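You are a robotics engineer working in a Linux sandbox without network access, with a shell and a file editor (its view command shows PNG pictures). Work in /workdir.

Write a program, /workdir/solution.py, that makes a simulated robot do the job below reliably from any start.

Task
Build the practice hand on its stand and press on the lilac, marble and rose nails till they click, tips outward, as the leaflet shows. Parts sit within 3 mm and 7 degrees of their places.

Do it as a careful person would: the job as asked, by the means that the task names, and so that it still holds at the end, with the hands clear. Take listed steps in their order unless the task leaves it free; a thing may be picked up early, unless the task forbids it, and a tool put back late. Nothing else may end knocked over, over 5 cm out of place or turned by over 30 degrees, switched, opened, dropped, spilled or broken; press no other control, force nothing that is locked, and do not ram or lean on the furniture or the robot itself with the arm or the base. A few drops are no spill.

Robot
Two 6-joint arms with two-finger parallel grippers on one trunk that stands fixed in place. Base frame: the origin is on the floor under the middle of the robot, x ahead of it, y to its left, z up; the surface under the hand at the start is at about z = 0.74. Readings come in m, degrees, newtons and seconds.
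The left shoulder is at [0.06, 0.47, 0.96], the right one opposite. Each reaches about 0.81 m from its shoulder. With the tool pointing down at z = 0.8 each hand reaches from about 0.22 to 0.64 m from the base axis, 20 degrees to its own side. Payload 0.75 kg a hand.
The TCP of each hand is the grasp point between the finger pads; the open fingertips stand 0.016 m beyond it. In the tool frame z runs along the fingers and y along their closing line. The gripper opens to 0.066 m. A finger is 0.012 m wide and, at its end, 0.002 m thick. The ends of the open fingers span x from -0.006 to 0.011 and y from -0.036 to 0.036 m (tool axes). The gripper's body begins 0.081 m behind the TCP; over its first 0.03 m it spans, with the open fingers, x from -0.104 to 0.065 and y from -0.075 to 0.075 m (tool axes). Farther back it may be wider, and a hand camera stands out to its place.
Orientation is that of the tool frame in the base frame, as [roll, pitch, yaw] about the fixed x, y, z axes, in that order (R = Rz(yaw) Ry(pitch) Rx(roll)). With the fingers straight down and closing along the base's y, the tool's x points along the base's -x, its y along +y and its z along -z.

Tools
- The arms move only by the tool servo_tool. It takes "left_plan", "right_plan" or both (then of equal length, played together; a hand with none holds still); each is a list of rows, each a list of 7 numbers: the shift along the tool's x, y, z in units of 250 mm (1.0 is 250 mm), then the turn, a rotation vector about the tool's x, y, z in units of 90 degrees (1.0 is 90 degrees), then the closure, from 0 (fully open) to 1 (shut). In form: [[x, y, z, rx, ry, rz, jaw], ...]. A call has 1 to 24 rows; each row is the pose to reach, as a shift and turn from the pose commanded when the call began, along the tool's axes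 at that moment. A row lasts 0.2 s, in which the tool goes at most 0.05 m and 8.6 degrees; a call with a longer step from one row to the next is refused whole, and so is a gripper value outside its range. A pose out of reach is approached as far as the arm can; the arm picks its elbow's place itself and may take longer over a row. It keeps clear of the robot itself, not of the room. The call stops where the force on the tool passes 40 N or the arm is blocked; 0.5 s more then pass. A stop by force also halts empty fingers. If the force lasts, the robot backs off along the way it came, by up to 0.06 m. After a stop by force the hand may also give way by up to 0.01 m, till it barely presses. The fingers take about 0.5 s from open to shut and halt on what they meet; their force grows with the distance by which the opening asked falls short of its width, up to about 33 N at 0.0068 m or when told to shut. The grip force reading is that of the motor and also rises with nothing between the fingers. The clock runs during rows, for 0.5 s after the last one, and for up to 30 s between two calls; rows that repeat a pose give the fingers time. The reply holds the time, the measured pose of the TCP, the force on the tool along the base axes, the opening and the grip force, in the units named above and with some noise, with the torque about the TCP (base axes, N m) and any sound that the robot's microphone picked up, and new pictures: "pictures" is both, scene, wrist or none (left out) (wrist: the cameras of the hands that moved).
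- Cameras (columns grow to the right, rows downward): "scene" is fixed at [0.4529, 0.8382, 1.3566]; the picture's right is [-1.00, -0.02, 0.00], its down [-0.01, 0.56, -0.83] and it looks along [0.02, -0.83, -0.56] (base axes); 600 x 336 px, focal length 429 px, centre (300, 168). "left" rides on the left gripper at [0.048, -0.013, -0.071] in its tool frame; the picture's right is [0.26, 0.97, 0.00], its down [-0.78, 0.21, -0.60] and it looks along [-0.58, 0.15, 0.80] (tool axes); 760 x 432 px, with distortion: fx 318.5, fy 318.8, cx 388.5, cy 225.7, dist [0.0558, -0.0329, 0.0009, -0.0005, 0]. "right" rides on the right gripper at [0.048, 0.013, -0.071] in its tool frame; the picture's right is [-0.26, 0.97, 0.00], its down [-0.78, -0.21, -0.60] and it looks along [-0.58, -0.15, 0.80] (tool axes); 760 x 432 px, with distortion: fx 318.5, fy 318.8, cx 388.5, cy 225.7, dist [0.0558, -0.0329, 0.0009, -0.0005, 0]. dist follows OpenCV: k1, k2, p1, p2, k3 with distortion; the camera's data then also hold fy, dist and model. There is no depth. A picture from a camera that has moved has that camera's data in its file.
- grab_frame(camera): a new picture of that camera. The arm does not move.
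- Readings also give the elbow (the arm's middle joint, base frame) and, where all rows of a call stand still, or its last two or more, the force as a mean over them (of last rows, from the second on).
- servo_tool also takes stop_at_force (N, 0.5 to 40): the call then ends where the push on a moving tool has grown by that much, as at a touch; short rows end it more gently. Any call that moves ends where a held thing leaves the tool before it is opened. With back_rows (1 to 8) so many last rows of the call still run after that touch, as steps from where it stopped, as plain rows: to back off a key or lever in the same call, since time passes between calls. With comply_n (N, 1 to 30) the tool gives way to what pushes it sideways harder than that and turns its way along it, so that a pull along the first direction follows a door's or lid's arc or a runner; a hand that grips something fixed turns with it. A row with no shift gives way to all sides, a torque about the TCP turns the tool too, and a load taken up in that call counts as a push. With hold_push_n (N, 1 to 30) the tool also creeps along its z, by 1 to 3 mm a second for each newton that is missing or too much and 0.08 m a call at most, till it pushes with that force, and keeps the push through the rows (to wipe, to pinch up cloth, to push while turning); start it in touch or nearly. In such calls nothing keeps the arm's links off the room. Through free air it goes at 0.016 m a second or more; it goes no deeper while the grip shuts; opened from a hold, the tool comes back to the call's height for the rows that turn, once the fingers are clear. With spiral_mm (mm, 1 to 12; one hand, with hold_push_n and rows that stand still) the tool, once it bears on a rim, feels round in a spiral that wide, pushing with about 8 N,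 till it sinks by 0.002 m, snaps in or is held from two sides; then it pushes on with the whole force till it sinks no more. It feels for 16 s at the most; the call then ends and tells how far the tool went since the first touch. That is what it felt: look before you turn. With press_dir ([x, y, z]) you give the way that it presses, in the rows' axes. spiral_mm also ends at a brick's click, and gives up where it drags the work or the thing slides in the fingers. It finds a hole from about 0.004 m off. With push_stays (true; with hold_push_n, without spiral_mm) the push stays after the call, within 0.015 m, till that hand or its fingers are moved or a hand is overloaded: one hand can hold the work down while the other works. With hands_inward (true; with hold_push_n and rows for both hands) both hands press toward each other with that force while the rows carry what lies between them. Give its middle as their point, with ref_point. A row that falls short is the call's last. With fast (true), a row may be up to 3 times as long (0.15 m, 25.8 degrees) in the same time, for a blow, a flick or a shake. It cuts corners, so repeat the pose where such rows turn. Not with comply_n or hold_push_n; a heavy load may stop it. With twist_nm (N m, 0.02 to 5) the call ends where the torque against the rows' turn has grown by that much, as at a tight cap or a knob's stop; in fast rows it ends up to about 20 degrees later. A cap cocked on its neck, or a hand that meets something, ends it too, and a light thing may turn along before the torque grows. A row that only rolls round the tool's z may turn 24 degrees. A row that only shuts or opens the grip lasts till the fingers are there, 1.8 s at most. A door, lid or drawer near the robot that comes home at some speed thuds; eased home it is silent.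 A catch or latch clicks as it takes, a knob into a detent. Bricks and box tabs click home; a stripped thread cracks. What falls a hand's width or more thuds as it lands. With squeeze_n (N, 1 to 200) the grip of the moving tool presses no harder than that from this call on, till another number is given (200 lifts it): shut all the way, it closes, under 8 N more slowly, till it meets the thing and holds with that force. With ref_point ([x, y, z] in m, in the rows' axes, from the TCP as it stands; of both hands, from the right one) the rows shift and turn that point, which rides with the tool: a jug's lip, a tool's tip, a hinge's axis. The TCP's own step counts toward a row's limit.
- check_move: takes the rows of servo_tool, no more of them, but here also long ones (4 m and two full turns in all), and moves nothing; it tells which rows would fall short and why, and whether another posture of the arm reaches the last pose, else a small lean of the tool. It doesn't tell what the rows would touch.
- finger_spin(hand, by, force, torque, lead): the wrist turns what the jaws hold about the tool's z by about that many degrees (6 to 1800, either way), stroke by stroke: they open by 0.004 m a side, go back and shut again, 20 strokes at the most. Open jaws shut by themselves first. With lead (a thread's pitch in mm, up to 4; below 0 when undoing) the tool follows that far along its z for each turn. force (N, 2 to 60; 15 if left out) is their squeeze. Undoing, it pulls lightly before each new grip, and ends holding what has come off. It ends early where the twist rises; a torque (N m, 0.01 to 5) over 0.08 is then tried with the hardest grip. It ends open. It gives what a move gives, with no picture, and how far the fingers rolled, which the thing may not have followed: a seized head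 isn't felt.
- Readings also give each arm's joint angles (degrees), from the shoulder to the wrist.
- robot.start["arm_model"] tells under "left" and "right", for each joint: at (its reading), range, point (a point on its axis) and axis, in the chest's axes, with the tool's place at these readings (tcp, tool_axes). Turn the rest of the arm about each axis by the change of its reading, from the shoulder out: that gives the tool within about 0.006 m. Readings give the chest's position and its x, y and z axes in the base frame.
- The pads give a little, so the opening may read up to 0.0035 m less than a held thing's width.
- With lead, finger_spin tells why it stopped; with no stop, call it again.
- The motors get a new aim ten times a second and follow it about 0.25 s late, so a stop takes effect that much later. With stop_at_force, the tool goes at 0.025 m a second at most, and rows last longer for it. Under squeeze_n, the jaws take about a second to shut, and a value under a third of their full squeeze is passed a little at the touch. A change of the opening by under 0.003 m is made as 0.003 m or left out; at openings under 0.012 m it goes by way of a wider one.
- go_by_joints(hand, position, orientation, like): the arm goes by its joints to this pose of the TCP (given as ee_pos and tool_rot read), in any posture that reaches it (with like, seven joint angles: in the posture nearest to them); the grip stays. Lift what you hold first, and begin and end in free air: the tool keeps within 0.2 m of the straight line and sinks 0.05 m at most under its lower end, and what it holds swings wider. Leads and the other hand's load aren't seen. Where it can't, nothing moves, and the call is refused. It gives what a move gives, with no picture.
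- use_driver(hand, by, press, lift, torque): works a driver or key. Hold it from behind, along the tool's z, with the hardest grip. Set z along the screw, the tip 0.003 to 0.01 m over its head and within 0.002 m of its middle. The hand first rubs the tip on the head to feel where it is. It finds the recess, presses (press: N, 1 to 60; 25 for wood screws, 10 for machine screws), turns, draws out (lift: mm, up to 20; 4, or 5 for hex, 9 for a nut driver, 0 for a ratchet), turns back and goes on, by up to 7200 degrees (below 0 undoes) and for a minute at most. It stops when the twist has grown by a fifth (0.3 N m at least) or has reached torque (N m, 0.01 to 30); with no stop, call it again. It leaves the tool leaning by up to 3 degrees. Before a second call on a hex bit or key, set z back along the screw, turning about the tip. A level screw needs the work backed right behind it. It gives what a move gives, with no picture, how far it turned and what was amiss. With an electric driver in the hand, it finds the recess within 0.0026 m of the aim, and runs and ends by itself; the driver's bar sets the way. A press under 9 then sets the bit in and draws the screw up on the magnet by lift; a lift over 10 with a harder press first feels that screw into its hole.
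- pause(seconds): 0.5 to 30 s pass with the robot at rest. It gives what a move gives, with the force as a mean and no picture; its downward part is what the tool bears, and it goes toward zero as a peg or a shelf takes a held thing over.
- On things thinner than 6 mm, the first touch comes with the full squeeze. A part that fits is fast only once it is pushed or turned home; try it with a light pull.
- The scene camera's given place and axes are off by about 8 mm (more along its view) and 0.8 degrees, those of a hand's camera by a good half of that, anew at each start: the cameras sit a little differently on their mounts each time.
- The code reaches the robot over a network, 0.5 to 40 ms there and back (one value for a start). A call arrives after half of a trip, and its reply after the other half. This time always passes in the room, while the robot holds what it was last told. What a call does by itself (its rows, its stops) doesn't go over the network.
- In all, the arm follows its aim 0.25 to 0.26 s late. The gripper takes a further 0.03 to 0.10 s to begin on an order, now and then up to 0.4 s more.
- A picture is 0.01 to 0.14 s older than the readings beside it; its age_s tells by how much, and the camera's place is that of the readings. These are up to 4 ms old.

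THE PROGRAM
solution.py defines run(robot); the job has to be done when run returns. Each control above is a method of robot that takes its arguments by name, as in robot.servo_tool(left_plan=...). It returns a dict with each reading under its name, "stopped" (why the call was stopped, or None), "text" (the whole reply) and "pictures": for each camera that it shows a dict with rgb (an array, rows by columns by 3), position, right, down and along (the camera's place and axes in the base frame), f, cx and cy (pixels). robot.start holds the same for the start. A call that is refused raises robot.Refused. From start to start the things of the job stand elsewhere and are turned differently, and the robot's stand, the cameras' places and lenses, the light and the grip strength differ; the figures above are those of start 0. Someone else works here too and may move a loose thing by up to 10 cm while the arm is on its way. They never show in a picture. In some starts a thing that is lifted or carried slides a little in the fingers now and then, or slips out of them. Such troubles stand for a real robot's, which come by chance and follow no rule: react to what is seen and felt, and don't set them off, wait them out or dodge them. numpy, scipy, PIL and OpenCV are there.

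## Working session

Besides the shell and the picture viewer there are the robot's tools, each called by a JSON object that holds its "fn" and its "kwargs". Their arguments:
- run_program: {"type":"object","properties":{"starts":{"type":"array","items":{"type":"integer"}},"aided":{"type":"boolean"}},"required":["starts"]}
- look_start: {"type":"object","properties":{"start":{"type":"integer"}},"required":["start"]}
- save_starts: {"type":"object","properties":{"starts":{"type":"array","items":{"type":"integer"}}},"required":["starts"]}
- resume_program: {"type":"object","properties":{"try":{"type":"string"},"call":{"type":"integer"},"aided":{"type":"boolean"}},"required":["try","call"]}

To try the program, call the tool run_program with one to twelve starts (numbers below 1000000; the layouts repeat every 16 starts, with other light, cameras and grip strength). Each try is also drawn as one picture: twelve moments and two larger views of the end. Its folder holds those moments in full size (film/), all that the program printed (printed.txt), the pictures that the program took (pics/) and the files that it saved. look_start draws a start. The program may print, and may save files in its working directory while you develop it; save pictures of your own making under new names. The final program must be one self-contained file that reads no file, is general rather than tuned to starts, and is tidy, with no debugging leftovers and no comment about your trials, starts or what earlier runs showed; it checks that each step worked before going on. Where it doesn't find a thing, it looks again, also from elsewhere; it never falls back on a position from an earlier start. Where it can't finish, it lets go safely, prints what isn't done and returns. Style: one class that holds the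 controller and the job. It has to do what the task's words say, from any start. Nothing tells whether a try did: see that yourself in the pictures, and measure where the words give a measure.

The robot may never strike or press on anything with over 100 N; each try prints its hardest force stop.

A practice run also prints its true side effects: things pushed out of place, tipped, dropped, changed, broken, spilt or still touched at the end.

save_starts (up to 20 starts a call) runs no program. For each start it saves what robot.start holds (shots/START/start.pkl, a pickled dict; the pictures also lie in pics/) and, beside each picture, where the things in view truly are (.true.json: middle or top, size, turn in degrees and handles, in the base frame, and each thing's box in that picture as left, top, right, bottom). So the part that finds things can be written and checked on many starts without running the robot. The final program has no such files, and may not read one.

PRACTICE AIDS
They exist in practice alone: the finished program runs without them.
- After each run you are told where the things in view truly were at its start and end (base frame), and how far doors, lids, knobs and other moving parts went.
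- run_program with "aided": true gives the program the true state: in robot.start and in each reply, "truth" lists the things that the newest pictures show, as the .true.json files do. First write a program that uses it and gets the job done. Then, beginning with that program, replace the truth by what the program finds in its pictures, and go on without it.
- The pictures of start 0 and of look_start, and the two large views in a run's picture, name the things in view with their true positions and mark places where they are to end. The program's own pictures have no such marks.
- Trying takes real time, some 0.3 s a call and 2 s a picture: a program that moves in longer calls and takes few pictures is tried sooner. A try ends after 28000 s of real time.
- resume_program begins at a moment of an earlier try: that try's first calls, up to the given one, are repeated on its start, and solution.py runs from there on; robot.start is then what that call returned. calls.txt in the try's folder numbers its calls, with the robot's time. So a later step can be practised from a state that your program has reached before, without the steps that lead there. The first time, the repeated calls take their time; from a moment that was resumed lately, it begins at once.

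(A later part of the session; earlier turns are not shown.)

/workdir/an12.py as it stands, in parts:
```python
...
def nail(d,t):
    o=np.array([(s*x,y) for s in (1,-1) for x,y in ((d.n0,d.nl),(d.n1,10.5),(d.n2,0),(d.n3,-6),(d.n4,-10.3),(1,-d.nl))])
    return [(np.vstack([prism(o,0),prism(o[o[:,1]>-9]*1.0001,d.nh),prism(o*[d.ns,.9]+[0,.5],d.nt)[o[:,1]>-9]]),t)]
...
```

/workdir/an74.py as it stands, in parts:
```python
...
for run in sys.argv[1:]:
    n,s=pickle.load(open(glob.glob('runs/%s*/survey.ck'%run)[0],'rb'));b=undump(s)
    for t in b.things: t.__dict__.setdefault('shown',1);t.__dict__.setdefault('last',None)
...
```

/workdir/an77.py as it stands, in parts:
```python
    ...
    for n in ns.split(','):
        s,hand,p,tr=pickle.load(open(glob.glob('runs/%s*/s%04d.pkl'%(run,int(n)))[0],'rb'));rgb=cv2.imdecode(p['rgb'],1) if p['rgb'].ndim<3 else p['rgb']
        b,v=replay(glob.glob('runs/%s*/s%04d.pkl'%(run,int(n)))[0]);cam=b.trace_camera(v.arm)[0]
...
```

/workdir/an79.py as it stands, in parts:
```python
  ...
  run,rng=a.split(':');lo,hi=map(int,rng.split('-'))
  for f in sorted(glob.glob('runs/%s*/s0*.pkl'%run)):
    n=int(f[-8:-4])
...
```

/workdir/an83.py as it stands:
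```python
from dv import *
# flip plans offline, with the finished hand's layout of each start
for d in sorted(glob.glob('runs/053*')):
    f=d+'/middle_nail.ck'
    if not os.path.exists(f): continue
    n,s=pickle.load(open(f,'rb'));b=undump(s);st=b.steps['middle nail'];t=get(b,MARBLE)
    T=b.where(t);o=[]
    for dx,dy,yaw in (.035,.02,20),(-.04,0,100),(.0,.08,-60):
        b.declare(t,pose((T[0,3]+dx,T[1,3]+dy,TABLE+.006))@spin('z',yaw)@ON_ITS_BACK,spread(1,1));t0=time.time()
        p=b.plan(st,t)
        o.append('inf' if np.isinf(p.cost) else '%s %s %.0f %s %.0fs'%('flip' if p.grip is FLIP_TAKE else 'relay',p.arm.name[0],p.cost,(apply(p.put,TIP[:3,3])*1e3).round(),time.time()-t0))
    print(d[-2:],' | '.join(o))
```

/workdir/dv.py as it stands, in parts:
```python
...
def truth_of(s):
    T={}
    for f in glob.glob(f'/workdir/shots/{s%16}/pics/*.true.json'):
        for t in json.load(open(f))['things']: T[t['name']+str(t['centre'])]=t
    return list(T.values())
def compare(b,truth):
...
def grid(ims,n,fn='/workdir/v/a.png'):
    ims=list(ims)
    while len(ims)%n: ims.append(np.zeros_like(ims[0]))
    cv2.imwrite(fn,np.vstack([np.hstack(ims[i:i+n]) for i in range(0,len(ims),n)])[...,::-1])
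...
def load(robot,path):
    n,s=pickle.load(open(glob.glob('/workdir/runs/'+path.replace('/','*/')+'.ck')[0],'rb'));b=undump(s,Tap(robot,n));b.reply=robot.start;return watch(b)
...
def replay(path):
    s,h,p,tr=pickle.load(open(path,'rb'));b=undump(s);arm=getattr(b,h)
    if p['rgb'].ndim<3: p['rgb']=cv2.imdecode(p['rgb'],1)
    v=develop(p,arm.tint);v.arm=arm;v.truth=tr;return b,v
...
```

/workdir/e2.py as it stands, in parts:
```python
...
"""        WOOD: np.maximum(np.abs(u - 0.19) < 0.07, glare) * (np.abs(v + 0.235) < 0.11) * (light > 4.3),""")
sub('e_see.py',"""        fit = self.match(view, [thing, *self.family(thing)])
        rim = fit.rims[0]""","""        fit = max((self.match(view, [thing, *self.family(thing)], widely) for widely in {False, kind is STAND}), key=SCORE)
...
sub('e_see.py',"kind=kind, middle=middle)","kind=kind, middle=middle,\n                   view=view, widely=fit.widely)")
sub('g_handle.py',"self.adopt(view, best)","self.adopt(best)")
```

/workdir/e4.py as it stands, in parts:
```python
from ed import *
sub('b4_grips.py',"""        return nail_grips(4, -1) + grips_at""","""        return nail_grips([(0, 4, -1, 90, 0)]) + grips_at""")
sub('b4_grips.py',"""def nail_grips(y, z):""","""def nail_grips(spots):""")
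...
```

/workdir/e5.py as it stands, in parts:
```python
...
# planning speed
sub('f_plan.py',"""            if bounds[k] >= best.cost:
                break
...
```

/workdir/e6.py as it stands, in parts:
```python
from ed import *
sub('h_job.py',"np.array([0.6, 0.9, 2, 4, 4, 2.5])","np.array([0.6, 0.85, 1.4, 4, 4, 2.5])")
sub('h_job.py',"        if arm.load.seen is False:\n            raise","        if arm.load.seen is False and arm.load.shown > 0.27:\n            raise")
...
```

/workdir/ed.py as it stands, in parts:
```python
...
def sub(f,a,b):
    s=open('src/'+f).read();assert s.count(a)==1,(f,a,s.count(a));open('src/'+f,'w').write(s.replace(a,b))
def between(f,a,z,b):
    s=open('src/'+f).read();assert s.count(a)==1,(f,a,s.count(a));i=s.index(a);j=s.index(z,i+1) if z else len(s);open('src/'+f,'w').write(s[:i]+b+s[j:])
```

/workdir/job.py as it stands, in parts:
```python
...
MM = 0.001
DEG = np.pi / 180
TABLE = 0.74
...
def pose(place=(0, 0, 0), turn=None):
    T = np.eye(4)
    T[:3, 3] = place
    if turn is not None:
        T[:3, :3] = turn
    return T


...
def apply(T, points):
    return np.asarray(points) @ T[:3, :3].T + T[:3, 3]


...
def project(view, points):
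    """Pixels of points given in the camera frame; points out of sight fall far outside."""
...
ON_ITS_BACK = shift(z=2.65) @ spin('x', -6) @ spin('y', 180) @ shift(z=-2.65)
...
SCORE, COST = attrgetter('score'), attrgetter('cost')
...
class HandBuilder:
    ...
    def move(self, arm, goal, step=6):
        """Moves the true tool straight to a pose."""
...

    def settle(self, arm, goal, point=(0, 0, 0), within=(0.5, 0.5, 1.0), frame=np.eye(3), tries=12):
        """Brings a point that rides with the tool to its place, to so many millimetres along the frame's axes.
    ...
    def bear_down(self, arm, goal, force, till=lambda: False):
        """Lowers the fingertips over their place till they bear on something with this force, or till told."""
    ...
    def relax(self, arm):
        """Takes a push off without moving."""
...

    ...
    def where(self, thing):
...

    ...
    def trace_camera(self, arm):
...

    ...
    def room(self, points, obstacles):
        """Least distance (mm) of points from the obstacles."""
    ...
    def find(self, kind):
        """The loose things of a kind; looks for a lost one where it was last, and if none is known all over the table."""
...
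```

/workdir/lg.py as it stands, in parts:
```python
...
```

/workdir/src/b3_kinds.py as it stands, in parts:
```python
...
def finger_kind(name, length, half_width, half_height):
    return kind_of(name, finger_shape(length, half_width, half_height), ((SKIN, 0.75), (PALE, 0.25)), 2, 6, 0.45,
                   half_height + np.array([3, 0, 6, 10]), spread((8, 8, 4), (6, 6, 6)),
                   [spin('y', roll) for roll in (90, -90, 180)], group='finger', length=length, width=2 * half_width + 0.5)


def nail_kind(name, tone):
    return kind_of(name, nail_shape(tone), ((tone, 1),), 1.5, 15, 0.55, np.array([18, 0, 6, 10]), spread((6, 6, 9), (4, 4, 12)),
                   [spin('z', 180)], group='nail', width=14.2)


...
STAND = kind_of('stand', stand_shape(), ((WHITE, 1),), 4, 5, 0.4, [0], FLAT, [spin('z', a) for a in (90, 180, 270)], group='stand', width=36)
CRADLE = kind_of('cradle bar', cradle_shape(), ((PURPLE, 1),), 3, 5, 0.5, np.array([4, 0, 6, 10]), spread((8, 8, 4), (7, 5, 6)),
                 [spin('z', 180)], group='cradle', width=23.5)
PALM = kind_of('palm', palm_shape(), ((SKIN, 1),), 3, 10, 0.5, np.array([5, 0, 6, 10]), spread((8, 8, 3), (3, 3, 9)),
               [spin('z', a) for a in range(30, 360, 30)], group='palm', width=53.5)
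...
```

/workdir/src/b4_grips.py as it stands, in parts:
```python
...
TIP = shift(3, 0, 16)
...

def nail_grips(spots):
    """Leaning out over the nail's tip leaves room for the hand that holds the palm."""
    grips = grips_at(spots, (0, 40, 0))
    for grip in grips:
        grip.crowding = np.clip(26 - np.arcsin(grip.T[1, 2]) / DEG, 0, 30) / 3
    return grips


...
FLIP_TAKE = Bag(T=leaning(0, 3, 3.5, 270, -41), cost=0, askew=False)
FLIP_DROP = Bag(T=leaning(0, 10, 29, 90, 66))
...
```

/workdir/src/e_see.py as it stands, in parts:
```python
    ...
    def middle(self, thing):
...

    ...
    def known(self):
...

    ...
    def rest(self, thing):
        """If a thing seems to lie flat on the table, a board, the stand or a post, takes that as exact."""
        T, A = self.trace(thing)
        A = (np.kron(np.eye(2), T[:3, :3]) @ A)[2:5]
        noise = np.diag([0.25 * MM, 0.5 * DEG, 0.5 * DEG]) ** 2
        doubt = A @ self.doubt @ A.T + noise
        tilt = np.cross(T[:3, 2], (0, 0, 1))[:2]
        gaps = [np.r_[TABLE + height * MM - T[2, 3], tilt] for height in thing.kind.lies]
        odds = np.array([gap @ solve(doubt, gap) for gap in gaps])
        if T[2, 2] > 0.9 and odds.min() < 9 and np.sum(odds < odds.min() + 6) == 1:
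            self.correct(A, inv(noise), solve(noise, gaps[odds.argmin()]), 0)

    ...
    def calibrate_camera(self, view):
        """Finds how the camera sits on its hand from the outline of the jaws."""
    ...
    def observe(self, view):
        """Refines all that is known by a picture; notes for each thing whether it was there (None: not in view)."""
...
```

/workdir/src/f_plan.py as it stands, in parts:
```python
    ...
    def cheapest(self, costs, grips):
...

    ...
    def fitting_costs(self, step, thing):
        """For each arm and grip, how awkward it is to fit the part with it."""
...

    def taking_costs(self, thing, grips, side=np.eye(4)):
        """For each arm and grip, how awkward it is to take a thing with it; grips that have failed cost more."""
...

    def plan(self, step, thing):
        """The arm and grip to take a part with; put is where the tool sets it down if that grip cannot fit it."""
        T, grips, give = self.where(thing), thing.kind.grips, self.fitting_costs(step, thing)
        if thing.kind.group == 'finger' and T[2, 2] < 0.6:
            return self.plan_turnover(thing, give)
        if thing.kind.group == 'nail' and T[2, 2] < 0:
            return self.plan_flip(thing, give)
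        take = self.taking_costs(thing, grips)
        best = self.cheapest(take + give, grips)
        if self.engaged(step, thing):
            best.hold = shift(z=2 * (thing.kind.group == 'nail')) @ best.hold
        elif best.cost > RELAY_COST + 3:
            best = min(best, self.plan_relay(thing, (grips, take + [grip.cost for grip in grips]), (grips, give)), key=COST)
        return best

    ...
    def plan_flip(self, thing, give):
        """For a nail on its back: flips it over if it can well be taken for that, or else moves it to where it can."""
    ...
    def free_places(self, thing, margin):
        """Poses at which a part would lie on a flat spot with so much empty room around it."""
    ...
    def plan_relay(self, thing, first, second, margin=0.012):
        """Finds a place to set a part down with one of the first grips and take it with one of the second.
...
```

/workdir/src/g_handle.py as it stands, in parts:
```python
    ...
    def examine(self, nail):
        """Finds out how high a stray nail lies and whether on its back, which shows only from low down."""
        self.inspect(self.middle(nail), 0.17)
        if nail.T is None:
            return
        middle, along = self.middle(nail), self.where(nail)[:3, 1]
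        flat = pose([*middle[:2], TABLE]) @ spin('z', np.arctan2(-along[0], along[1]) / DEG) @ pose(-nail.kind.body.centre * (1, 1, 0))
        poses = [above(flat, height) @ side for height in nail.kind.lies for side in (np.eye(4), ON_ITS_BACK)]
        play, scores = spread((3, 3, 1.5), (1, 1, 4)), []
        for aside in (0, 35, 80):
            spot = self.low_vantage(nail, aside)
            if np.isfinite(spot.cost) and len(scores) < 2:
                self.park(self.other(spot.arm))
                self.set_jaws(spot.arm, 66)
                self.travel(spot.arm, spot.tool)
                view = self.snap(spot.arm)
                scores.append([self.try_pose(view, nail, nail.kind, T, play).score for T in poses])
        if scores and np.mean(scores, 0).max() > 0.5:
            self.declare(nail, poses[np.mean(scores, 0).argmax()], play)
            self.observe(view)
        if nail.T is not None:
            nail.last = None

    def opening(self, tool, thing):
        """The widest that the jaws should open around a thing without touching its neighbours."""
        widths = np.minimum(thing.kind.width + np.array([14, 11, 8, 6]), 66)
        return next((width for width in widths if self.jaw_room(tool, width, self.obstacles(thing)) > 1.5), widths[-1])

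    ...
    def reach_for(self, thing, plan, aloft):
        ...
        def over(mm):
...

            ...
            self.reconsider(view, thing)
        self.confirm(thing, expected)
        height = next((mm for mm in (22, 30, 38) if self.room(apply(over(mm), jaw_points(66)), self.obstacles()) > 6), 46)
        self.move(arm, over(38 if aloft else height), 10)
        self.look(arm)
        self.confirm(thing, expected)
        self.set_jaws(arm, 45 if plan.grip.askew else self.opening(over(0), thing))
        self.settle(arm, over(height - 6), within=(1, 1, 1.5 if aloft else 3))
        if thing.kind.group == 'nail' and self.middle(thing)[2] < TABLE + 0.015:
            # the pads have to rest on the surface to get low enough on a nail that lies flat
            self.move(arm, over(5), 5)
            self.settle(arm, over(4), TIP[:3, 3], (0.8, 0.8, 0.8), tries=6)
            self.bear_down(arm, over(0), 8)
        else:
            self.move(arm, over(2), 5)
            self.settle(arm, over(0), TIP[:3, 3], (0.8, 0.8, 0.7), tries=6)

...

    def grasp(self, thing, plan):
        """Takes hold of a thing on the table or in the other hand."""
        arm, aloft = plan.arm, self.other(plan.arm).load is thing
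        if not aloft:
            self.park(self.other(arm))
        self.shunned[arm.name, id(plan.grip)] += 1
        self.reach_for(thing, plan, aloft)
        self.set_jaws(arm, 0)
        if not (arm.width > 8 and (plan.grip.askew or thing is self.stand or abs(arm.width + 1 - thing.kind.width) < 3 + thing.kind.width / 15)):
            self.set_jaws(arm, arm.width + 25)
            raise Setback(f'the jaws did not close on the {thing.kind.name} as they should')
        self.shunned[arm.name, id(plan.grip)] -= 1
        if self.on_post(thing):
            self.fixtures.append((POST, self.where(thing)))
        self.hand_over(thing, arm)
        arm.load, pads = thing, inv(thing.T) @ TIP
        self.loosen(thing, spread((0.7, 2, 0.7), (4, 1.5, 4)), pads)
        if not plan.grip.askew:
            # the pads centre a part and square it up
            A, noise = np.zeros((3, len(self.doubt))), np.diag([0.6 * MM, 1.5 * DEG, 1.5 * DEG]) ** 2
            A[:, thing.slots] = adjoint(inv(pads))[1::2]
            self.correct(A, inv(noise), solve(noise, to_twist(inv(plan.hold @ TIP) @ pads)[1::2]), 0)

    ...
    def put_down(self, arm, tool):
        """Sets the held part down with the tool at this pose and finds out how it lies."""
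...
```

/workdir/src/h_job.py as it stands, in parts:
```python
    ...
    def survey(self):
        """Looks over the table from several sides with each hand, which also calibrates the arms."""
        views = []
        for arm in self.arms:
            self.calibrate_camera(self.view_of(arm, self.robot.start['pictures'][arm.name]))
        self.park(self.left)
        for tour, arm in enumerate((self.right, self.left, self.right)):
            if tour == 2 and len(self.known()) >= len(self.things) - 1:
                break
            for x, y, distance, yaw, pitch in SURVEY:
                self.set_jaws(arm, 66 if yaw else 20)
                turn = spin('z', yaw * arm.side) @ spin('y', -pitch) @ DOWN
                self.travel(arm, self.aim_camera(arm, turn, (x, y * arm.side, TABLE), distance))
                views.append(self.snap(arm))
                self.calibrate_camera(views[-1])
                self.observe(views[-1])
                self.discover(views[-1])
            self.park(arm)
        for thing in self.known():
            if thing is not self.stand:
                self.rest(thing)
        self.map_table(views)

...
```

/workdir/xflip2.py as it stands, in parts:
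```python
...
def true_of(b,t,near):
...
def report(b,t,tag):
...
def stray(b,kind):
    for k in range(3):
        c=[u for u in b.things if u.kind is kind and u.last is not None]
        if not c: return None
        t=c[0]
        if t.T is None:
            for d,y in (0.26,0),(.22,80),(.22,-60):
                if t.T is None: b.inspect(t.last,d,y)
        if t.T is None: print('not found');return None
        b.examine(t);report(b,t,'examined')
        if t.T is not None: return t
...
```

View /workdir/v/a.png

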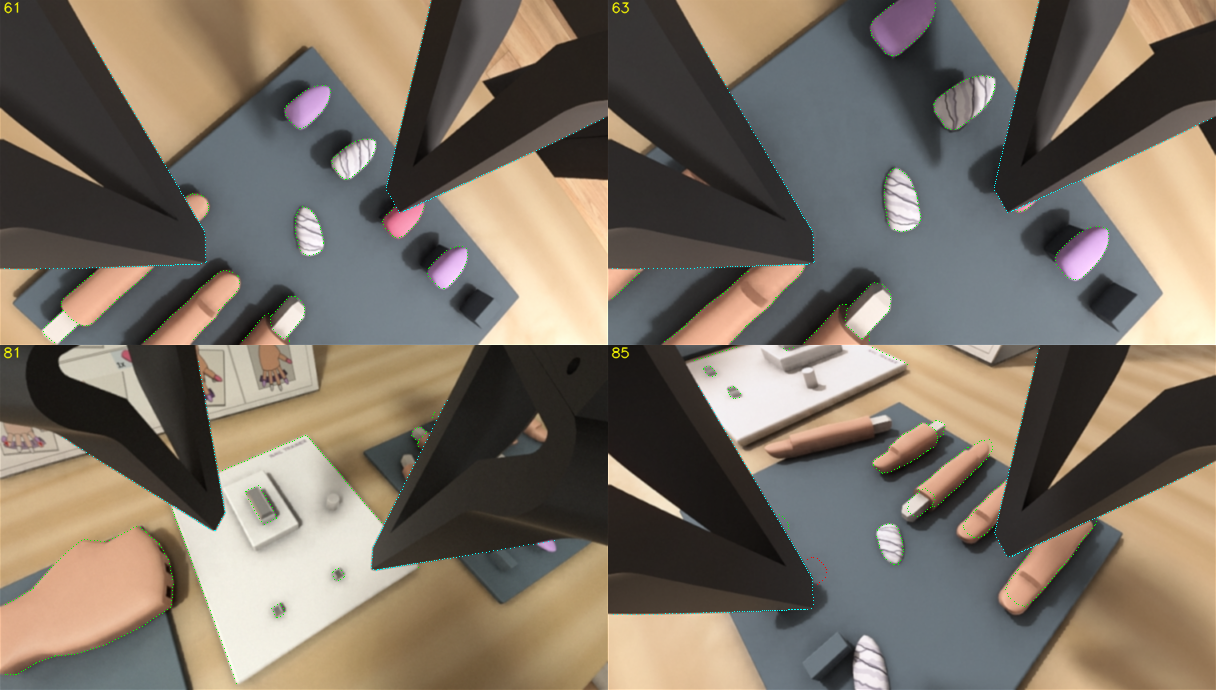

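```bash
cd /workdir && for d in runs/053*; do echo -n "${d: -2}: "; grep -h " grasp " $d/log.txt | grep -v '!!' | sed -E 's/.*grasp ([a-z]{4}).* (l|r)(eft|ight) cost.*\[ *[-0-9.]+ +[-0-9.]+ +([0-9]+)[.0-9]* *\].*/\1\2\4/' | tr '\n' ' '; echo; done; python3 - <<'P'
from dv import *
for s in range(16):
    tr=truth_of(s);print(s,' '.join('%s%d'%(t['name'][:4],t['centre'][2]*1e3) for t in sorted(tr,key=lambda t:t['name']) if 'leaf' not in t['name']))
P
```

```text
64: cradl745 cradl745 palml745 longr753 medir753 medir748 medil748 shorr753 shorl748 thumr754 marbr758 marbr757 lilar758 lilar757 lilal746 roser758 thumr774 shorl774 
65: cradl744 palml745 longr747 longl748 medir754 medir748 medil747 shorr754 shorl748 shorl749 thumr755 marbr757 marbr758 marbl741 lilar758 lilar758 lilal737 roser758 roser747 roser747 roser746 roser746 roser746 
66: stanl739 cradl742 palml746 longr748 longr748 longl890 medir754 medir753 medil749 shorr747 shorl748 thumr755 marbr758 marbr758 marbl744 lilar757 lilar757 lilal747 lilal778 roser757 medil774 shorl774 longl774 
67: cradl744 palml745 longr754 medir753 medir750 medil747 shorr754 shorl748 thumr755 marbr758 marbr758 marbl745 marbl758 marbl759 marbl757 marbr761 marbl757 marbl759 marbl757 marbl757 marbl758 marbl757 marbl769 
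68: stanl740 cradl742 palml745 palml744 palml744 longr757 medir752 medir753 medil752 shorr757 shorl750 thumr758 marbr760 marbr761 marbl745 lilar760 lilar761 lilal745 roser760 longl774 thumr776 
69: cradl745 palml745 longr755 medir754 medir754 medil748 medil748 shorr753 shorl748 thumr748 thumr755 marbr758 marbr758 marbr758 lilar758 lilar758 lilal746 
70: stanl739 cradl746 palml745 palml740 longr754 medir754 medir754 shorr753 shorl749 thumr754 marbr758 marbr757 lilar758 lilar757 lilal739 roser758 longl774 medir774 shorl774 shorl772 
73: stanl739 cradl745 palml745 longr754 medir753 medir748 medil748 shorr753 shorl750 thumr755 marbr758 marbr758 lilar758 lilar757 lilal738 roser758 roser757 roser739 roser753 roser739 roser757 roser749 roser755 roser742 roser746 shorl771 
74: cradl740 palml742 longr757 medir758 medir758 medil750 shorr757 shorl751 thumr758 marbr761 marbr762 marbl746 marbl780 marbl781 lilar761 lilar762 lilal744 lilal779 roser762 medil776 shorl775 
75: stanl739 cradl744 palml745 longr748 medir754 medir748 medil748 shorr754 shorl749 thumr755 marbr757 marbr758 marbl744 lilar758 lilar758 lilal743 roser758 medil774 medil774 shorl774 shorl771 longl773 
77: stanl739 cradl744 palml745 longr753 medir754 medir754 medil750 shorr748 shorl749 thumr755 marbr757 marbr758 marbl744 lilar758 lilar757 lilal743 roser758 thumr774 
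78: stanl740 cradl742 
0 fing749 hand759 lila760 long754 marb760 marb760 medi754 medi748 palm743 prac758 prac755 purp756 shor754
1 fing749 hand759 lila760 lila760 long748 marb760 marb760 medi754 medi748 palm743 prac758 prac755 purp755 rose760 shor754
2 fing749 hand759 lila760 lila760 long748 marb760 marb760 medi754 medi754 palm743 prac758 prac755 purp753 rose760 shor748
3 fing749 hand759 lila760 lila760 long754 marb760 marb760 medi754 medi749 palm743 prac758 prac755 purp754 rose760 shor754
4 fing749 hand759 lila760 lila760 long754 marb760 marb760 medi749 medi748 palm743 prac758 prac755 purp754 rose760 shor754
5 fing749 hand759 lila760 lila760 long754 marb760 marb760 medi754 medi754 palm743 prac758 prac749 purp756 rose760 shor754
6 fing749 hand759 lila760 lila760 long754 marb760 marb760 medi754 medi754 palm743 prac758 prac755 purp755 rose760 shor754
7 fing749 hand759 lila760 lila760 long754 marb760 marb760 medi754 medi750 palm743 prac758 prac754 purp756 rose760 shor754
8 fing749 hand759 lila760 lila760 long748 marb760 marb760 medi754 medi752 palm743 prac758 prac755 purp756 rose760 shor754
9 fing749 hand759 lila760 lila760 long754 marb760 marb760 medi748 medi754 palm743 prac758 prac755 purp756 rose760 shor754
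10 fing749 hand759 lila760 lila760 long754 marb760 marb760 medi754 medi754 palm743 prac758 prac755 purp754 rose760 shor754
11 fing749 hand759 lila760 lila760 long748 marb760 marb760 medi754 medi751 palm743 prac758 prac755 purp756 rose760 shor754
12 fing749 hand759 lila760 lila760 long754 marb760 marb760 medi754 medi748 palm743 prac758 prac755 purp756 rose760 shor754
13 fing749 hand759 lila760 lila760 long754 marb760 marb760 medi754 medi754 palm743 prac758 prac755 purp756 rose760 shor748
14 fing749 hand759 lila760 long754 marb760 marb760 medi748 medi754 palm743 prac758 prac755 purp755 rose760 shor754
15 fing749 hand759 lila760 lila760 long754 marb760 marb760 medi754 medi754 palm743 prac758 prac755 purp756 rose760 shor748
```

```bash
cd /workdir && python3 - <<'P'
from ed import *
sub('b3_kinds.py',"half_height + np.array([3, 0, 6, 10])","half_height + np.array([3, 0, 6])")
sub('b3_kinds.py',"np.array([18, 0, 6, 10])","[18, 0, 6]")
sub('b3_kinds.py',"np.array([4, 0, 6, 10])","[4, 0, 6]")
sub('b3_kinds.py',"np.array([5, 0, 6, 10])","[5, 0, 6]")
sub('e_see.py',"""        gaps = [np.r_[TABLE + height * MM - T[2, 3], tilt] for height in thing.kind.lies]
""","""        heights = list(thing.kind.lies)
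        if self.stand.T is not None and self.room(pose((*self.middle(thing)[:2], TABLE))[None, :3, 3], [(STAND.body, self.stand.T)]) < 10:
            heights.append(heights[1] + 10)
        gaps = [np.r_[TABLE + height * MM - T[2, 3], tilt] for height in heights]
""")
sub('e_see.py',"odds.min() < 9 and np.sum(odds < odds.min() + 6) == 1","odds.min() < 25 and np.sum(odds < max(odds.min() + 6, odds.min() ** 2 / 3)) == 1")
sub('h_job.py',"""        for thing in self.known():
            if thing is not self.stand:
                self.rest(thing)""","""        for thing in self.known()[::-1]:
            if thing is not self.stand:
                self.rest(thing)""")
P
./build.sh; cat > an84.py <<'P'
from dv import *
for d in sorted(glob.glob('runs/'+sys.argv[1]+'*')):
    n=pickle.load(open(d+'/survey.ck','rb'))[0];f=[f for f in sorted(glob.glob(d+'/s0*.pkl')) if int(f[-8:-4])<=n][-1]
    b,v=replay(f);b.calibrate_camera(v);b.observe(v);tr=truth_of(int(d.split('start')[1]))
    z=lambda:' '.join(x.split('|')[0].split(',')[-1] for x in compare(b,tr).split('  ') if '|' in x)
    z0=z();c=b.correct;k=[];b.correct=lambda *a:(k.append(1),c(*a))
    for t in b.known()[::-1]:
        if t is not b.stand: b.rest(t)
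    print(d[-2:],z0,' -> ',z(),len(k))
P
python3 an84.py 053
```

```text
64 -0 -0 -0 -0 -1 -1 -1 -0 1 -1 1  ->  0 -0 -0 0 0 0 0 0 1 -1 1 7
65 -0 -1 -1 1 2 3 3 2 3 3 5 3 4  ->  -0 -0 -1 -0 0 0 0 0 1 1 1 1 1 10
66 -0 0 -0 1 0 0 -1 -0 1 1 1 1 1  ->  -0 -0 -1 1 0 0 0 0 1 1 1 1 1 10
67 -0 -1 2 0 1 1 2 2 3 -1  ->  -0 -1 1 -0 0 0 0 1 1 -2 6
68 -0 -1 -2 4 4 1 3 4 4 5 4 5 5  ->  -1 -1 -2 1 2 0 0 1 1 1 1 1 1 10
69 -0 -0 -1 2 1 1 1 1 2 1 2 3  ->  -0 -1 -1 1 0 0 0 0 1 -0 1 1 8
70 -0 2 -1 1 1 0 1 1 -0 2 -1 2 0  ->  -0 2 -1 1 0 0 0 0 1 1 0 1 1 10
73 -0 -0 0 1 -0 -0 -0 0 2 1 0 1 1  ->  -0 -0 -0 1 0 0 0 0 1 1 1 1 1 10
74 -0 -5 3 4 5 5 4 4 4 5  ->  -1 -4 1 0 0 0 0 1 1 1 8
75 -0 -1 -1 1 1 2 1 1 1 1 1 1 1  ->  -0 -1 -1 0 0 1 0 0 1 1 1 1 1 9
77 -0 -2 -2 1 3 2 2 1 2 4 3 2 2  ->  -0 -2 -1 0 0 0 1 0 1 1 1 1 1 9
78 -0 -1 2  ->  -0 -1 2 0
```

```bash
cd /workdir && python3 - <<'P'
from ed import *
sub('g_handle.py',"for height in nail.kind.lies for side","for height in range(-2, 23, 4) for side")
between('g_handle.py',"        if thing.kind.group == 'nail' and self.middle(thing)[2] < TABLE + 0.015:","    def grasp(",'''        if self.lies_flat(thing):
            # the pads have to rest on the surface to get low enough
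            self.move(arm, over(5), 5)
            self.settle(arm, over(4), TIP[:3, 3], (0.8, 0.8, 0.8), tries=6)
            self.bear_down(arm, over(0), 7)
            self.relax(arm)
        else:
            self.move(arm, over(2), 5)
            self.settle(arm, over(0), TIP[:3, 3], (0.8, 0.8, 0.7), tries=6)

    def lies_flat(self, thing):
        return thing.kind.group == 'nail' and self.middle(thing)[2] < TABLE + 0.016

    def on_post(self, thing):
        return thing.kind.group == 'nail' and thing.parent is None and 0.016 < self.middle(thing)[2] - TABLE < 0.026

''')
sub('g_handle.py',"np.array([14, 11, 8, 6]), 66)","np.array([14, 11, 8, 6][self.lies_flat(thing):]), 66)")
sub('f_plan.py',"""        take = self.taking_costs(thing, grips)
        best = self.cheapest(take + give, grips)
""","""        take = self.taking_costs(thing, grips) + self.lies_flat(thing) * FLAT_NAIL_COSTS[:len(grips)]
        best = self.cheapest(take + give, grips)
""")
P
python3 - <<'P'
from ed import *
sub('f_plan.py',"""        take = self.taking_costs(thing, grips) + self.lies_flat(thing) * FLAT_NAIL_COSTS[:len(grips)]
""","""        take = self.taking_costs(thing, grips) + self.lies_flat(thing) * slant_costs(grips)
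""")
sub('b4_grips.py',"def nail_grips(spots):",'''def slant_costs(grips):
    """Slanting pads touch the surface with a corner only, and slide over a nail that lies flat on it."""
    return np.array([(np.arccos(-grip.T[2, 2].clip(-1)) / (7 * DEG)) ** 2 for grip in grips])


def nail_grips(spots):''')
sub('f_plan.py',"""        T, grips, give = self.where(thing), thing.kind.grips, self.fitting_costs(step, thing)
""","""        T, grips, give = self.where(thing), thing.kind.grips, self.fitting_costs(step, thing)
        again = give + (thing.kind.group == 'nail') * slant_costs(grips)
""")
sub('f_plan.py',"return self.plan_flip(thing, give)","return self.plan_flip(thing, again)")
sub('f_plan.py',"(grips, take + [grip.cost for grip in grips]), (grips, give)), key=COST)","(grips, take + [grip.cost for grip in grips]), (grips, again)), key=COST)")
P
./build.sh; cat > xflip3.py <<'P'
from dv import *
from xflip2 import true_of,report
# each nail is first put on its back, then the job goes on by itself
def tip_over(b,st):
    c=[t for t in b.find(st.kind) if b.on_post(t)]
    if not c: return
    t=c[0];p=b.plan_relay(t,([FLIP_DROP],b.taking_costs(t,[FLIP_TAKE])),([FLIP_TAKE],np.zeros((2,1))),.02);p.grip=FLIP_TAKE;p.hold=FLIP_TAKE.T
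    if np.isinf(p.cost): print('no plan');return
    b.grasp(t,p);b.put_down(p.arm,p.put)
def instrument(b):
    pd,ex=b.put_down,b.examine
    def pd2(arm,T):
        t=arm.load;g=apply(T,TIP[:3,3]);pd(arm,T);x=true_of(b,t,g)
        print(b.robot.n,'flip' if T[2,2]>-.5 else 'put',t.kind.name,arm.name[0],x and ((np.array(x['centre'])-g)[:2]*1e3,x['tilt']),flush=True)
    def ex2(t): ex(t);report(b,t,'examined')
    b.put_down,b.examine=pd2,ex2
    ins=b.install;seen=set()
    def ins2(st):
        if st.kind.group=='nail' and st.name not in seen: seen.add(st.name);print('--',st.name);tip_over(b,st)
        ins(st)
    b.install=ins2
def run(robot,path):
    b=load(robot,path);instrument(b);b.survey=lambda:None;b.run()
P
python3 -c "
import pickle;print(pickle.load(open('runs/053_start77/middle_nail.ck','rb'))[0])"
cat > solution.py <<'P'
import sys; sys.path.insert(0,'/workdir')
import xflip3
def run(robot): xflip3.run(robot,'053_start77/middle_nail')
P
python3 an83.py | head -5
```

```text
337
64 flip r 26 [ 441. -194.  775.] 7s | flip r 25 [ 441. -194.  775.] 9s | relay r 33 [ 374. -106.  745.] 5s
65 flip r 27 [ 434. -194.  775.] 6s | flip r 31 [ 434. -194.  775.] 6s | relay r 47 [ 434. -132.  745.] 2s
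66 relay r 33 [ 465. -129.  746.] 5s | relay r 33 [ 465. -129.  745.] 3s | flip r 39 [ 483. -194.  775.] 6s
67 flip r 29 [307.  46. 769.] 8s | flip r 26 [307.  46. 769.] 11s | relay r 33 [ 368. -106.  745.] 7s
68 flip r 31 [ 508. -194.  775.] 6s | relay r 33 [ 474. -153.  745.] 4s | inf
```

```bash
cd /workdir && python3 - <<'P'
from ed import *
between('f_plan.py',"    def plan_flip(self","    def free_places(",'''    def plan_flip(self, thing, give):
        """For a nail on its back: flips it over if it can well be taken for that, or else moves it to where it can."""
        grips, take = thing.kind.grips, self.taking_costs(thing, [FLIP_TAKE], ON_ITS_BACK)
        for margin in (0.03, 0.015) if take.min() < 15 else ():
            plan = self.plan_relay(thing, ([FLIP_DROP], take), (grips, give), margin)
            if np.isfinite(plan.cost):
                plan.grip = FLIP_TAKE
                break
        else:
            take = self.taking_costs(thing, grips, ON_ITS_BACK) + [grip.cost for grip in grips]
            plan = self.plan_relay(thing, (grips, take), ([FLIP_TAKE], np.zeros((2, 1))), 0.02)
        if np.isfinite(plan.cost):
            plan.hold = ON_ITS_BACK @ plan.grip.T
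        return plan

''')
P
./build.sh; python3 an83.py | head -5
```

```text
64 flip r 26 [ 441. -194.  775.] 6s | flip r 25 [ 441. -194.  775.] 6s | relay r 9 [ 374. -106.  745.] 5s
65 flip r 27 [ 434. -194.  775.] 5s | flip r 31 [ 434. -194.  775.] 5s | relay r 23 [ 434. -132.  745.] 2s
66 flip r 39 [ 483. -194.  775.] 4s | relay r 9 [ 465. -129.  745.] 3s | flip r 39 [ 483. -194.  775.] 5s
67 flip r 29 [307.  46. 769.] 10s | flip r 26 [307.  46. 769.] 9s | relay r 9 [ 368. -106.  745.] 5s
68 flip r 31 [ 508. -194.  775.] 3s | relay r 9 [ 474. -153.  745.] 2s | inf
```

{"fn": "resume_program", "kwargs": {"try": "053_start77", "call": 337, "aided": true}}

```text
start 77: the program crashed; ended at 723 s after 7 calls; force stops 0; side effects: none; picture: runs/061_start77/film.png
truly, at the start (base frame, m): hand stand middle [0.488, 0.0, 0.759], turned -94.0 degrees; purple cradle bar middle [0.349, 0.245, 0.756], turned -165.0 degrees; practice palm middle [0.516, 0.219, 0.758], turned 4.0 degrees; long practice finger middle [0.482, -0.14, 0.754], turned -90.0 degrees; practice thumb middle [0.496, -0.18, 0.755], turned -90.0 degrees; medium practice finger middle [0.444, -0.234, 0.754], turned -118.0 degrees; short practice finger middle [0.581, -0.29, 0.748], turned 37.0 degrees; medium practice finger middle [0.467, -0.316, 0.754], turned -96.0 degrees; marble nail middle [0.372, -0.14, 0.76], turned -90.0 degrees; lilac nail middle [0.372, -0.18, 0.76], turned -90.0 degrees; rose nail middle [0.372, -0.22, 0.76], turned -90.0 degrees; marble nail middle [0.372, -0.26, 0.76], turned -90.0 degrees; lilac nail middle [0.372, -0.3, 0.76], turned -90.0 degrees; finger board middle [0.445, -0.22, 0.749], turned -90.0 degrees; palm board middle [0.465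, 0.251, 0.743], turned -88.0 degrees
truly, at the end (base frame, m): hand stand middle [0.456, 0.036, 0.759], turned -95.0 degrees; purple cradle bar middle [0.391, 0.052, 0.76], turned -96.0 degrees; practice palm middle [0.484, 0.038, 0.776], turned -95.0 degrees; long practice finger middle [0.386, 0.039, 0.775], turned -89.0 degrees; practice thumb middle [0.449, -0.015, 0.775], turned -44.0 degrees; medium practice finger middle [0.394, 0.011, 0.775], turned -76.0 degrees; short practice finger middle [0.411, 0.089, 0.775], turned -117.0 degrees; medium practice finger middle [0.394, 0.067, 0.775], turned -103.0 degrees; marble nail middle [0.371, -0.14, 0.76], turned -90.0 degrees; lilac nail middle [0.371, -0.18, 0.76], turned -90.0 degrees; rose nail middle [0.372, -0.22, 0.76], turned -90.0 degrees; marble nail middle [0.372, -0.26, 0.76], turned -90.0 degrees; lilac nail middle [0.372, -0.3, 0.76], turned -90.0 degrees; finger board middle [0.445, -0.22, 0.749], turned -90.0 degrees; palm board middle [0.465, 0.251, 0.743], turned -88.0 degrees
-- middle nail
Traceback (most recent call last):
  File "solution.py", line 3, in run
    def run(robot): xflip3.run(robot,'053_start77/middle_nail')
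                    ~~~~~~~~~~^^^^^^^^^^^^^^^^^^^^^^^^^^^^^^^^^
  File "/workdir/xflip3.py", line 23, in run
    b=load(robot,path);instrument(b);b.survey=lambda:None;b.run()
                                                          ~~~~~^^
  File "/workdir/job.py", line 2068, in run
    self.build()
    ~~~~~~~~~~^^
  File "/workdir/job.py", line 2049, in build
    self.attempt(step, lambda: self.install(step))
    ~~~~~~~~~~~~^^^^^^^^^^^^^^^^^^^^^^^^^^^^^^^^^^
  File "/workdir/job.py", line 2027, in attempt
    action()
    ~~~~~~^^
  File "/workdir/job.py", line 2049, in <lambda>
    self.attempt(step, lambda: self.install(step))
                               ~~~~~~~~~~~~^^^^^^
  File "/workdir/xflip3.py", line 19, in ins2
    if st.kind.group=='nail' and st.name not in seen: seen.add(st.name);print('--',st.name);tip_over(b,st)
                                                                                            ~~~~~~~~^^^^^^
  File "/workdir/xflip3.py", line 9, in tip_over
    b.grasp(t,p);b.put_down(p.arm,p.put)
    ~~~~~~~^^^^^
  File "/workdir/dv.py", line 86, in g
    try: r=f(*a,**k)
           ~^^^^^^^^
  File "/workdir/job.py", line 1618, in grasp
    self.reach_for(thing, plan, aloft)
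    ~~~~~~~~~~~~~~^^^^^^^^^^^^^^^^^^^^
  File "/workdir/job.py", line 1594, in reach_for
    self.set_jaws(arm, 45 if plan.grip.askew else self.opening(over(0), thing))
                                                  ~~~~~~~~~~~~^^^^^^^^^^^^^^^^
  File "/workdir/job.py", line 1562, in opening
    widths = np.minimum(thing.kind.width + np.array([14, 11, 8, 6][self.lies_flat(thing):]), 66)
                                                    ~~~~~~~~~~~~~~^^^^^^^^^^^^^^^^^^^^^^^^
TypeError: slice indices must be integers or None or have an __index__ method
```

```bash
cd /workdir && python3 - <<'P'
from ed import *
sub('g_handle.py',"np.array([14, 11, 8, 6][self.lies_flat(thing):]), 66)","np.array([9, 6] if self.lies_flat(thing) else [14, 11, 8, 6]), 66)")
P
./build.sh
```

```text
(no output)
```

{"fn": "resume_program", "kwargs": {"try": "053_start77", "call": 337, "aided": true}}

```text
start 77: the program ran to its end; ended at 2378 s after 676 calls; force stops 0; side effects: none; picture: runs/062_start77/film.png
truly, at the start (base frame, m): hand stand middle [0.488, 0.0, 0.759], turned -94.0 degrees; purple cradle bar middle [0.349, 0.245, 0.756], turned -165.0 degrees; practice palm middle [0.516, 0.219, 0.758], turned 4.0 degrees; long practice finger middle [0.482, -0.14, 0.754], turned -90.0 degrees; practice thumb middle [0.496, -0.18, 0.755], turned -90.0 degrees; medium practice finger middle [0.444, -0.234, 0.754], turned -118.0 degrees; short practice finger middle [0.581, -0.29, 0.748], turned 37.0 degrees; medium practice finger middle [0.467, -0.316, 0.754], turned -96.0 degrees; marble nail middle [0.372, -0.14, 0.76], turned -90.0 degrees; lilac nail middle [0.372, -0.18, 0.76], turned -90.0 degrees; rose nail middle [0.372, -0.22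, 0.76], turned -90.0 degrees; marble nail middle [0.372, -0.26, 0.76], turned -90.0 degrees; lilac nail middle [0.372, -0.3, 0.76], turned -90.0 degrees; finger board middle [0.445, -0.22, 0.749], turned -90.0 degrees; palm board middle [0.465, 0.251, 0.743], turned -88.0 degrees
truly, at the end (base frame, m): hand stand middle [0.456, 0.036, 0.759], turned -95.0 degrees; purple cradle bar middle [0.392, 0.053, 0.76], turned -96.0 degrees; practice palm middle [0.484, 0.009, 0.782], turned -98.0 degrees; long practice finger middle [0.384, 0.014, 0.777], turned -89.0 degrees; practice thumb middle [0.447, -0.041, 0.764], turned -42.0 degrees; medium practice finger middle [0.388, -0.018, 0.774], turned -71.0 degrees; short practice finger middle [0.412, 0.062, 0.794], turned -118.0 degrees; medium practice finger middle [0.393, 0.041, 0.786], turned -104.0 degrees; marble nail middle [0.352, 0.05, 0.792], turned -104.0 degrees; rose nail middle [0.372, -0.22, 0.76], turned -90.0 degrees; lilac nail middle [0.33, 0.109, 0.742], turned 88.0 degrees; palm board middle [0.465, 0.251, 0.743], turned -88.0 degrees; finger board middle [0.445, -0.22, 0.749], turned -90.0 degrees
-- middle nail
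361 flip marble nail r (array([-21., -13.]), 0)
368 examined marble nail est tilt 1 hit 0.82 ('true tilt', 0, 'err', array([ 6.8, -4.9,  0.4]), 'z 748')
-- ring nail
457 put marble nail r (array([-14.,  -0.]), 0)
463 examined marble nail est tilt 1 hit 0.69 ('true tilt', 0, 'err', array([ 7.1, -2.9,  1.1]), 'z 742')
-- index nail
556 flip lilac nail r (array([-3., -0.]), 174)
563 examined lilac nail est tilt 176 hit 0.76 ('true tilt', 174, 'err', array([ 7.3, -2.3,  0.7]), 'z 748')
-- little nail
653 flip lilac nail r (array([-17. ,  -0.7]), 174)
662 examined lilac nail est tilt 1 hit 0.78 ('true tilt', 174, 'err', array([ 8.8, -6.3,  0.8]), 'z 742')
little nail: the little nail did not click
little nail: the jaws did not close on the lilac nail as they should
768 examined lilac nail est tilt 0 hit 0.61 ('true tilt', 174, 'err', array([ 7.9, -2.3,  1.1]), 'z 752')
little nail: the lilac nail is not in the jaws as it was
801 put lilac nail l (array([-11.1,   1.9]), 174)
palm: the jaws did not close on the stand as they should
palm: the palm cannot be gripped as it lies
no stand is to be seen
Not done: palm, index finger, little finger, thumb, little nail, thumb nail
```

```bash
cd /workdir && python3 lg.py 062 630 900 mid | cut -c1-140 | grep -v "aligned" | head -100
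```

```text
##### 062_start77
 640  621s   width 11.9 [-0.   1.6  1.2 -0.4 -0.  -0. ]
 640  621s put_down [343.  164.7 769. ]
 646  639s let_go
 647  640s    >> stopped in row 3 (right hand): the held thing left the tool; the commanded pose is now the measured one
 653  649s   look r
 657  658s   look l
 662  668s grasp lilac nail left cost 7 lean 7 at [334.7 157.7 740.3]
 666  677s   look l
 668  680s   look l
 681  691s   width 13.0 [ 0.2 -0.1 -1.3 -0.  -0.1 -0. ]
 681  691s present
 683  695s   look l
 685  701s   look l | off [-0.3 -3.  21.3 -0.6 -0.2 -0.2]
 687  705s   look l | off [-0.4 -0.9 10.4 -0.9 -0.2 -0. ]
 689  709s   look l | off [-0.   0.4  4.4 -0.6 -0.5 -0.6]
 690  711s   look l | off [-0.   0.7  4.5 -1.5 -0.6 -0.7]
 692  714s   look l | off [ 0.  -1.5  4.9 -2.2 -0.9 -0.2]
 692  714s let_go
 697  720s   look l | off [-0.1 -1.   1.5 -0.5 -0.2 -1.3]
 697  720s press_on
 699  727s   look l | off [ 0.  -0.8  1.5 -1.1 -0.3 -1.4]
 699  727s hold_palm
 702  732s   look r | off [ 0.1 -1.8  2.3 -1.3 -0.4 -0.9]
 715  764s   look l | off [ 0.1 -1.7  2.4 -1.2 -0.5 -1.2]
 734  821s   !! in press_on the little nail did not click
 734  821s recover
 735  822s review
 737  825s   look l | off [ 0.2 -1.6  2.3 -1.5 -0.5 -1.4]
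 737  825s == little nail failures 1
 737  826s grasp lilac nail left cost 2 lean 22 at [386.1 100.9 779.2]
 739  829s   look l
 741  832s   look l
 753  844s   !! in grasp the jaws did not close on the lilac nail as they should
 753  844s recover
 754  845s review
 757  851s   look l
 757  851s == little nail failures 2
 759  856s   look l
 761  862s   look l
 763  866s   look l
 768  885s grasp lilac nail left cost 12 lean 8 at [375.9 106.7 750.6]
 770  892s   look l
 772  898s   look l
 786  917s   width 13.0 [ 0.2 -0.  -1.3  0.3 -0.  -0. ]
 786  917s present
 788  922s   look l | off [  2.  -20.4 -12.7   0.9   0.6  14.3]
 790  932s   look l | off [-0.3 -2.2 21.6 -0.2  0.1 -0.1]
 790  932s   !! in present the lilac nail is not in the jaws as it was
 790  932s recover
 791  938s set_aside
 791  939s put_down [341.1 107.1 740.3]
 795  950s let_go
 801  961s   look l
 801  961s review
 803  966s   look l
 803  966s review
 805  972s   look l
 805  972s review
 807  979s   look l
 807  979s == palm failures 0
 809  988s   look l
 811  999s   look l
 814 1009s   look l
 817 1022s   look l
 819 1033s   look l
 823 1046s   look r
 826 1056s   look l
 828 1063s   look l
 831 1074s   look r
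 834 1083s   look l
 837 1090s   look r
 840 1097s   look l
 843 1104s   look r
 845 1107s   look r
 848 1113s   look l
 851 1118s   look r
 854 1123s   look l
 856 1127s   look l
 858 1130s   look r
 860 1133s   look r
 862 1136s   look r
 864 1144s   look l
 866 1153s   look l
 869 1163s   look r
 872 1172s   look l
 874 1181s   look l
 877 1191s   look r
 880 1202s   look l
 880 1202s shift [  0. -50.   0.]
 880 1203s grasp stand left cost 10 lean 32 at [463.7  34.8 739.9]
 882 1211s   look l
 884 1219s   look l
```

View /workdir/runs/062_start77/film.png

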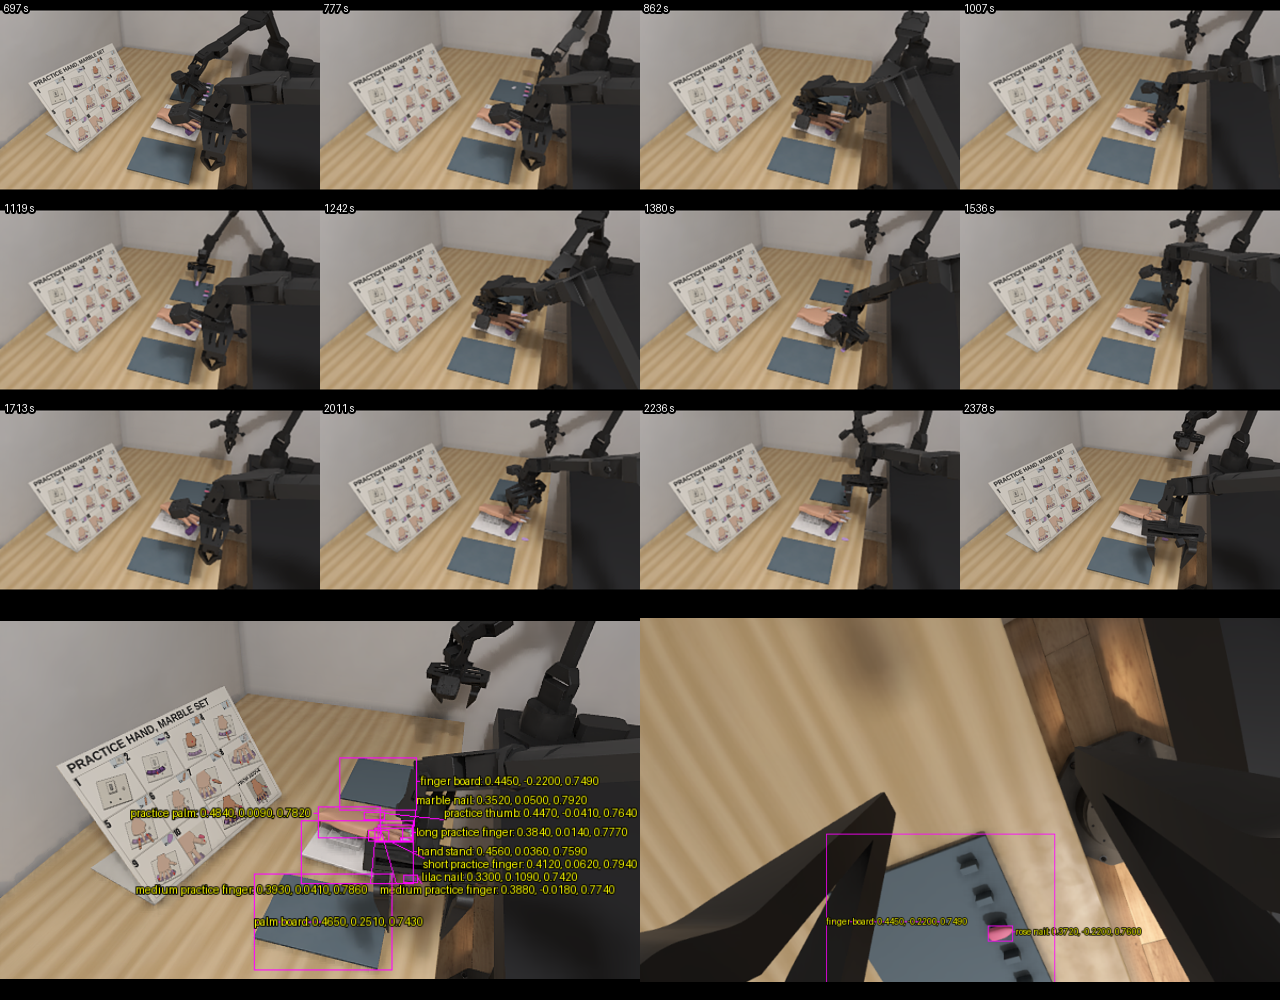

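```bash
cd /workdir && cat > an85.py <<'P'
from dv import *
# crops of stray nails with truth
ims=[]
for a in sys.argv[1:]:
  run,ns=a.split(':')
  for n in map(int,ns.split(',')):
    b,v=replay(glob.glob('runs/%s*/s%04d.pkl'%(run,n))[0]);cam=b.trace_camera(v.arm)[0]
    ts=[t for t in b.known() if t.kind.group=='nail' and (b.lies_flat(t) or t.last is not None or v.arm.load is t)]
    if not ts: continue
    t=min(ts,key=lambda t:norm(b.middle(t)-cam[:3,3]));d=b.middle(t)-cam[:3,3]
    x=min([x for x in v.truth if x['name']==t.kind.name],key=lambda x:norm(b.middle(t)-x['centre']),default={'tilt':-1})
    c=project(v,apply(inv(cam),b.middle(t)));h=int(20*318/norm(d)/1e3*1.15);X,Y=np.clip(c,[h,h],[760-h,432-h]).astype(int)
    im=np.ascontiguousarray(cv2.resize(np.clip(v.rgb,0,255).astype(np.uint8)[Y-h:Y+h,X-h:X+h],(200,200),interpolation=cv2.INTER_CUBIC)[::-1,::-1]);cv2.putText(im,'%d t%d e%.0f'%(n,x['tilt'],np.degrees(np.arcsin(-d[2]/norm(d)))),(3,12),0,.45,(255,255,0),1,cv2.LINE_AA);ims.append(im)
grid(ims,7)
P
ls runs/062*/s0*.pkl | sed -E 's/.*s0*([0-9]+).pkl/\1/' | tr '\n' ' ' | cut -c1-700; python3 an85.py 062:363,366,368,459,461,463,558,561,563,657,660,662,666,668,683,685,692,697,763,766,768 060:148,151,153,262,265,267 059:56,61,63,95,98,101
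```

```text
340 342 361 363 366 368 371 373 382 384 386 391 392 396 401 404 417 433 435 457 459 461 463 468 470 483 485 487 489 494 496 499 512 533 535 556 558 561 563 566 568 578 580 582 585 590 593 607 626 628 653 657 660 662 666 668 683 685 687 689 690 692 697 699 702 715 737 739 741 757 759 761 763 765 768 770 772 788 790 801 803 805 807 809 811 814 817 819 823 826 828 831 834 837 840 843 845 848 851 854 856 858 860 862 864 866 869 872 874 877 880 882 884 906 908 911 913 915 917 919 921 924 927 929 931 934 937 940 943 946 949 952 954 956 959 961 963 965 967 969 971 973 975 978 981 984 987 990 993 996 998 Traceback (most recent call last):
  File "/workdir/an85.py", line 7, in <module>
    b,v=replay(glob.glob('runs/%s*/s%04d.pkl'%(run,n))[0]);cam=b.trace_camera(v.arm)[0]
               ~~~~~~~~~~~~~~~~~~~~~~~~~~~~~~~~~~~~~~~^^^
IndexError: list index out of range
```

```bash
cd /workdir && python3 an85.py 062:363,366,368,459,461,463,558,561,563,657,660,662,666,668,683,685,692,697,763,765,768 060:148,151,153,262,265,267 059:56,63,95,101
```

```text
(no output)
```

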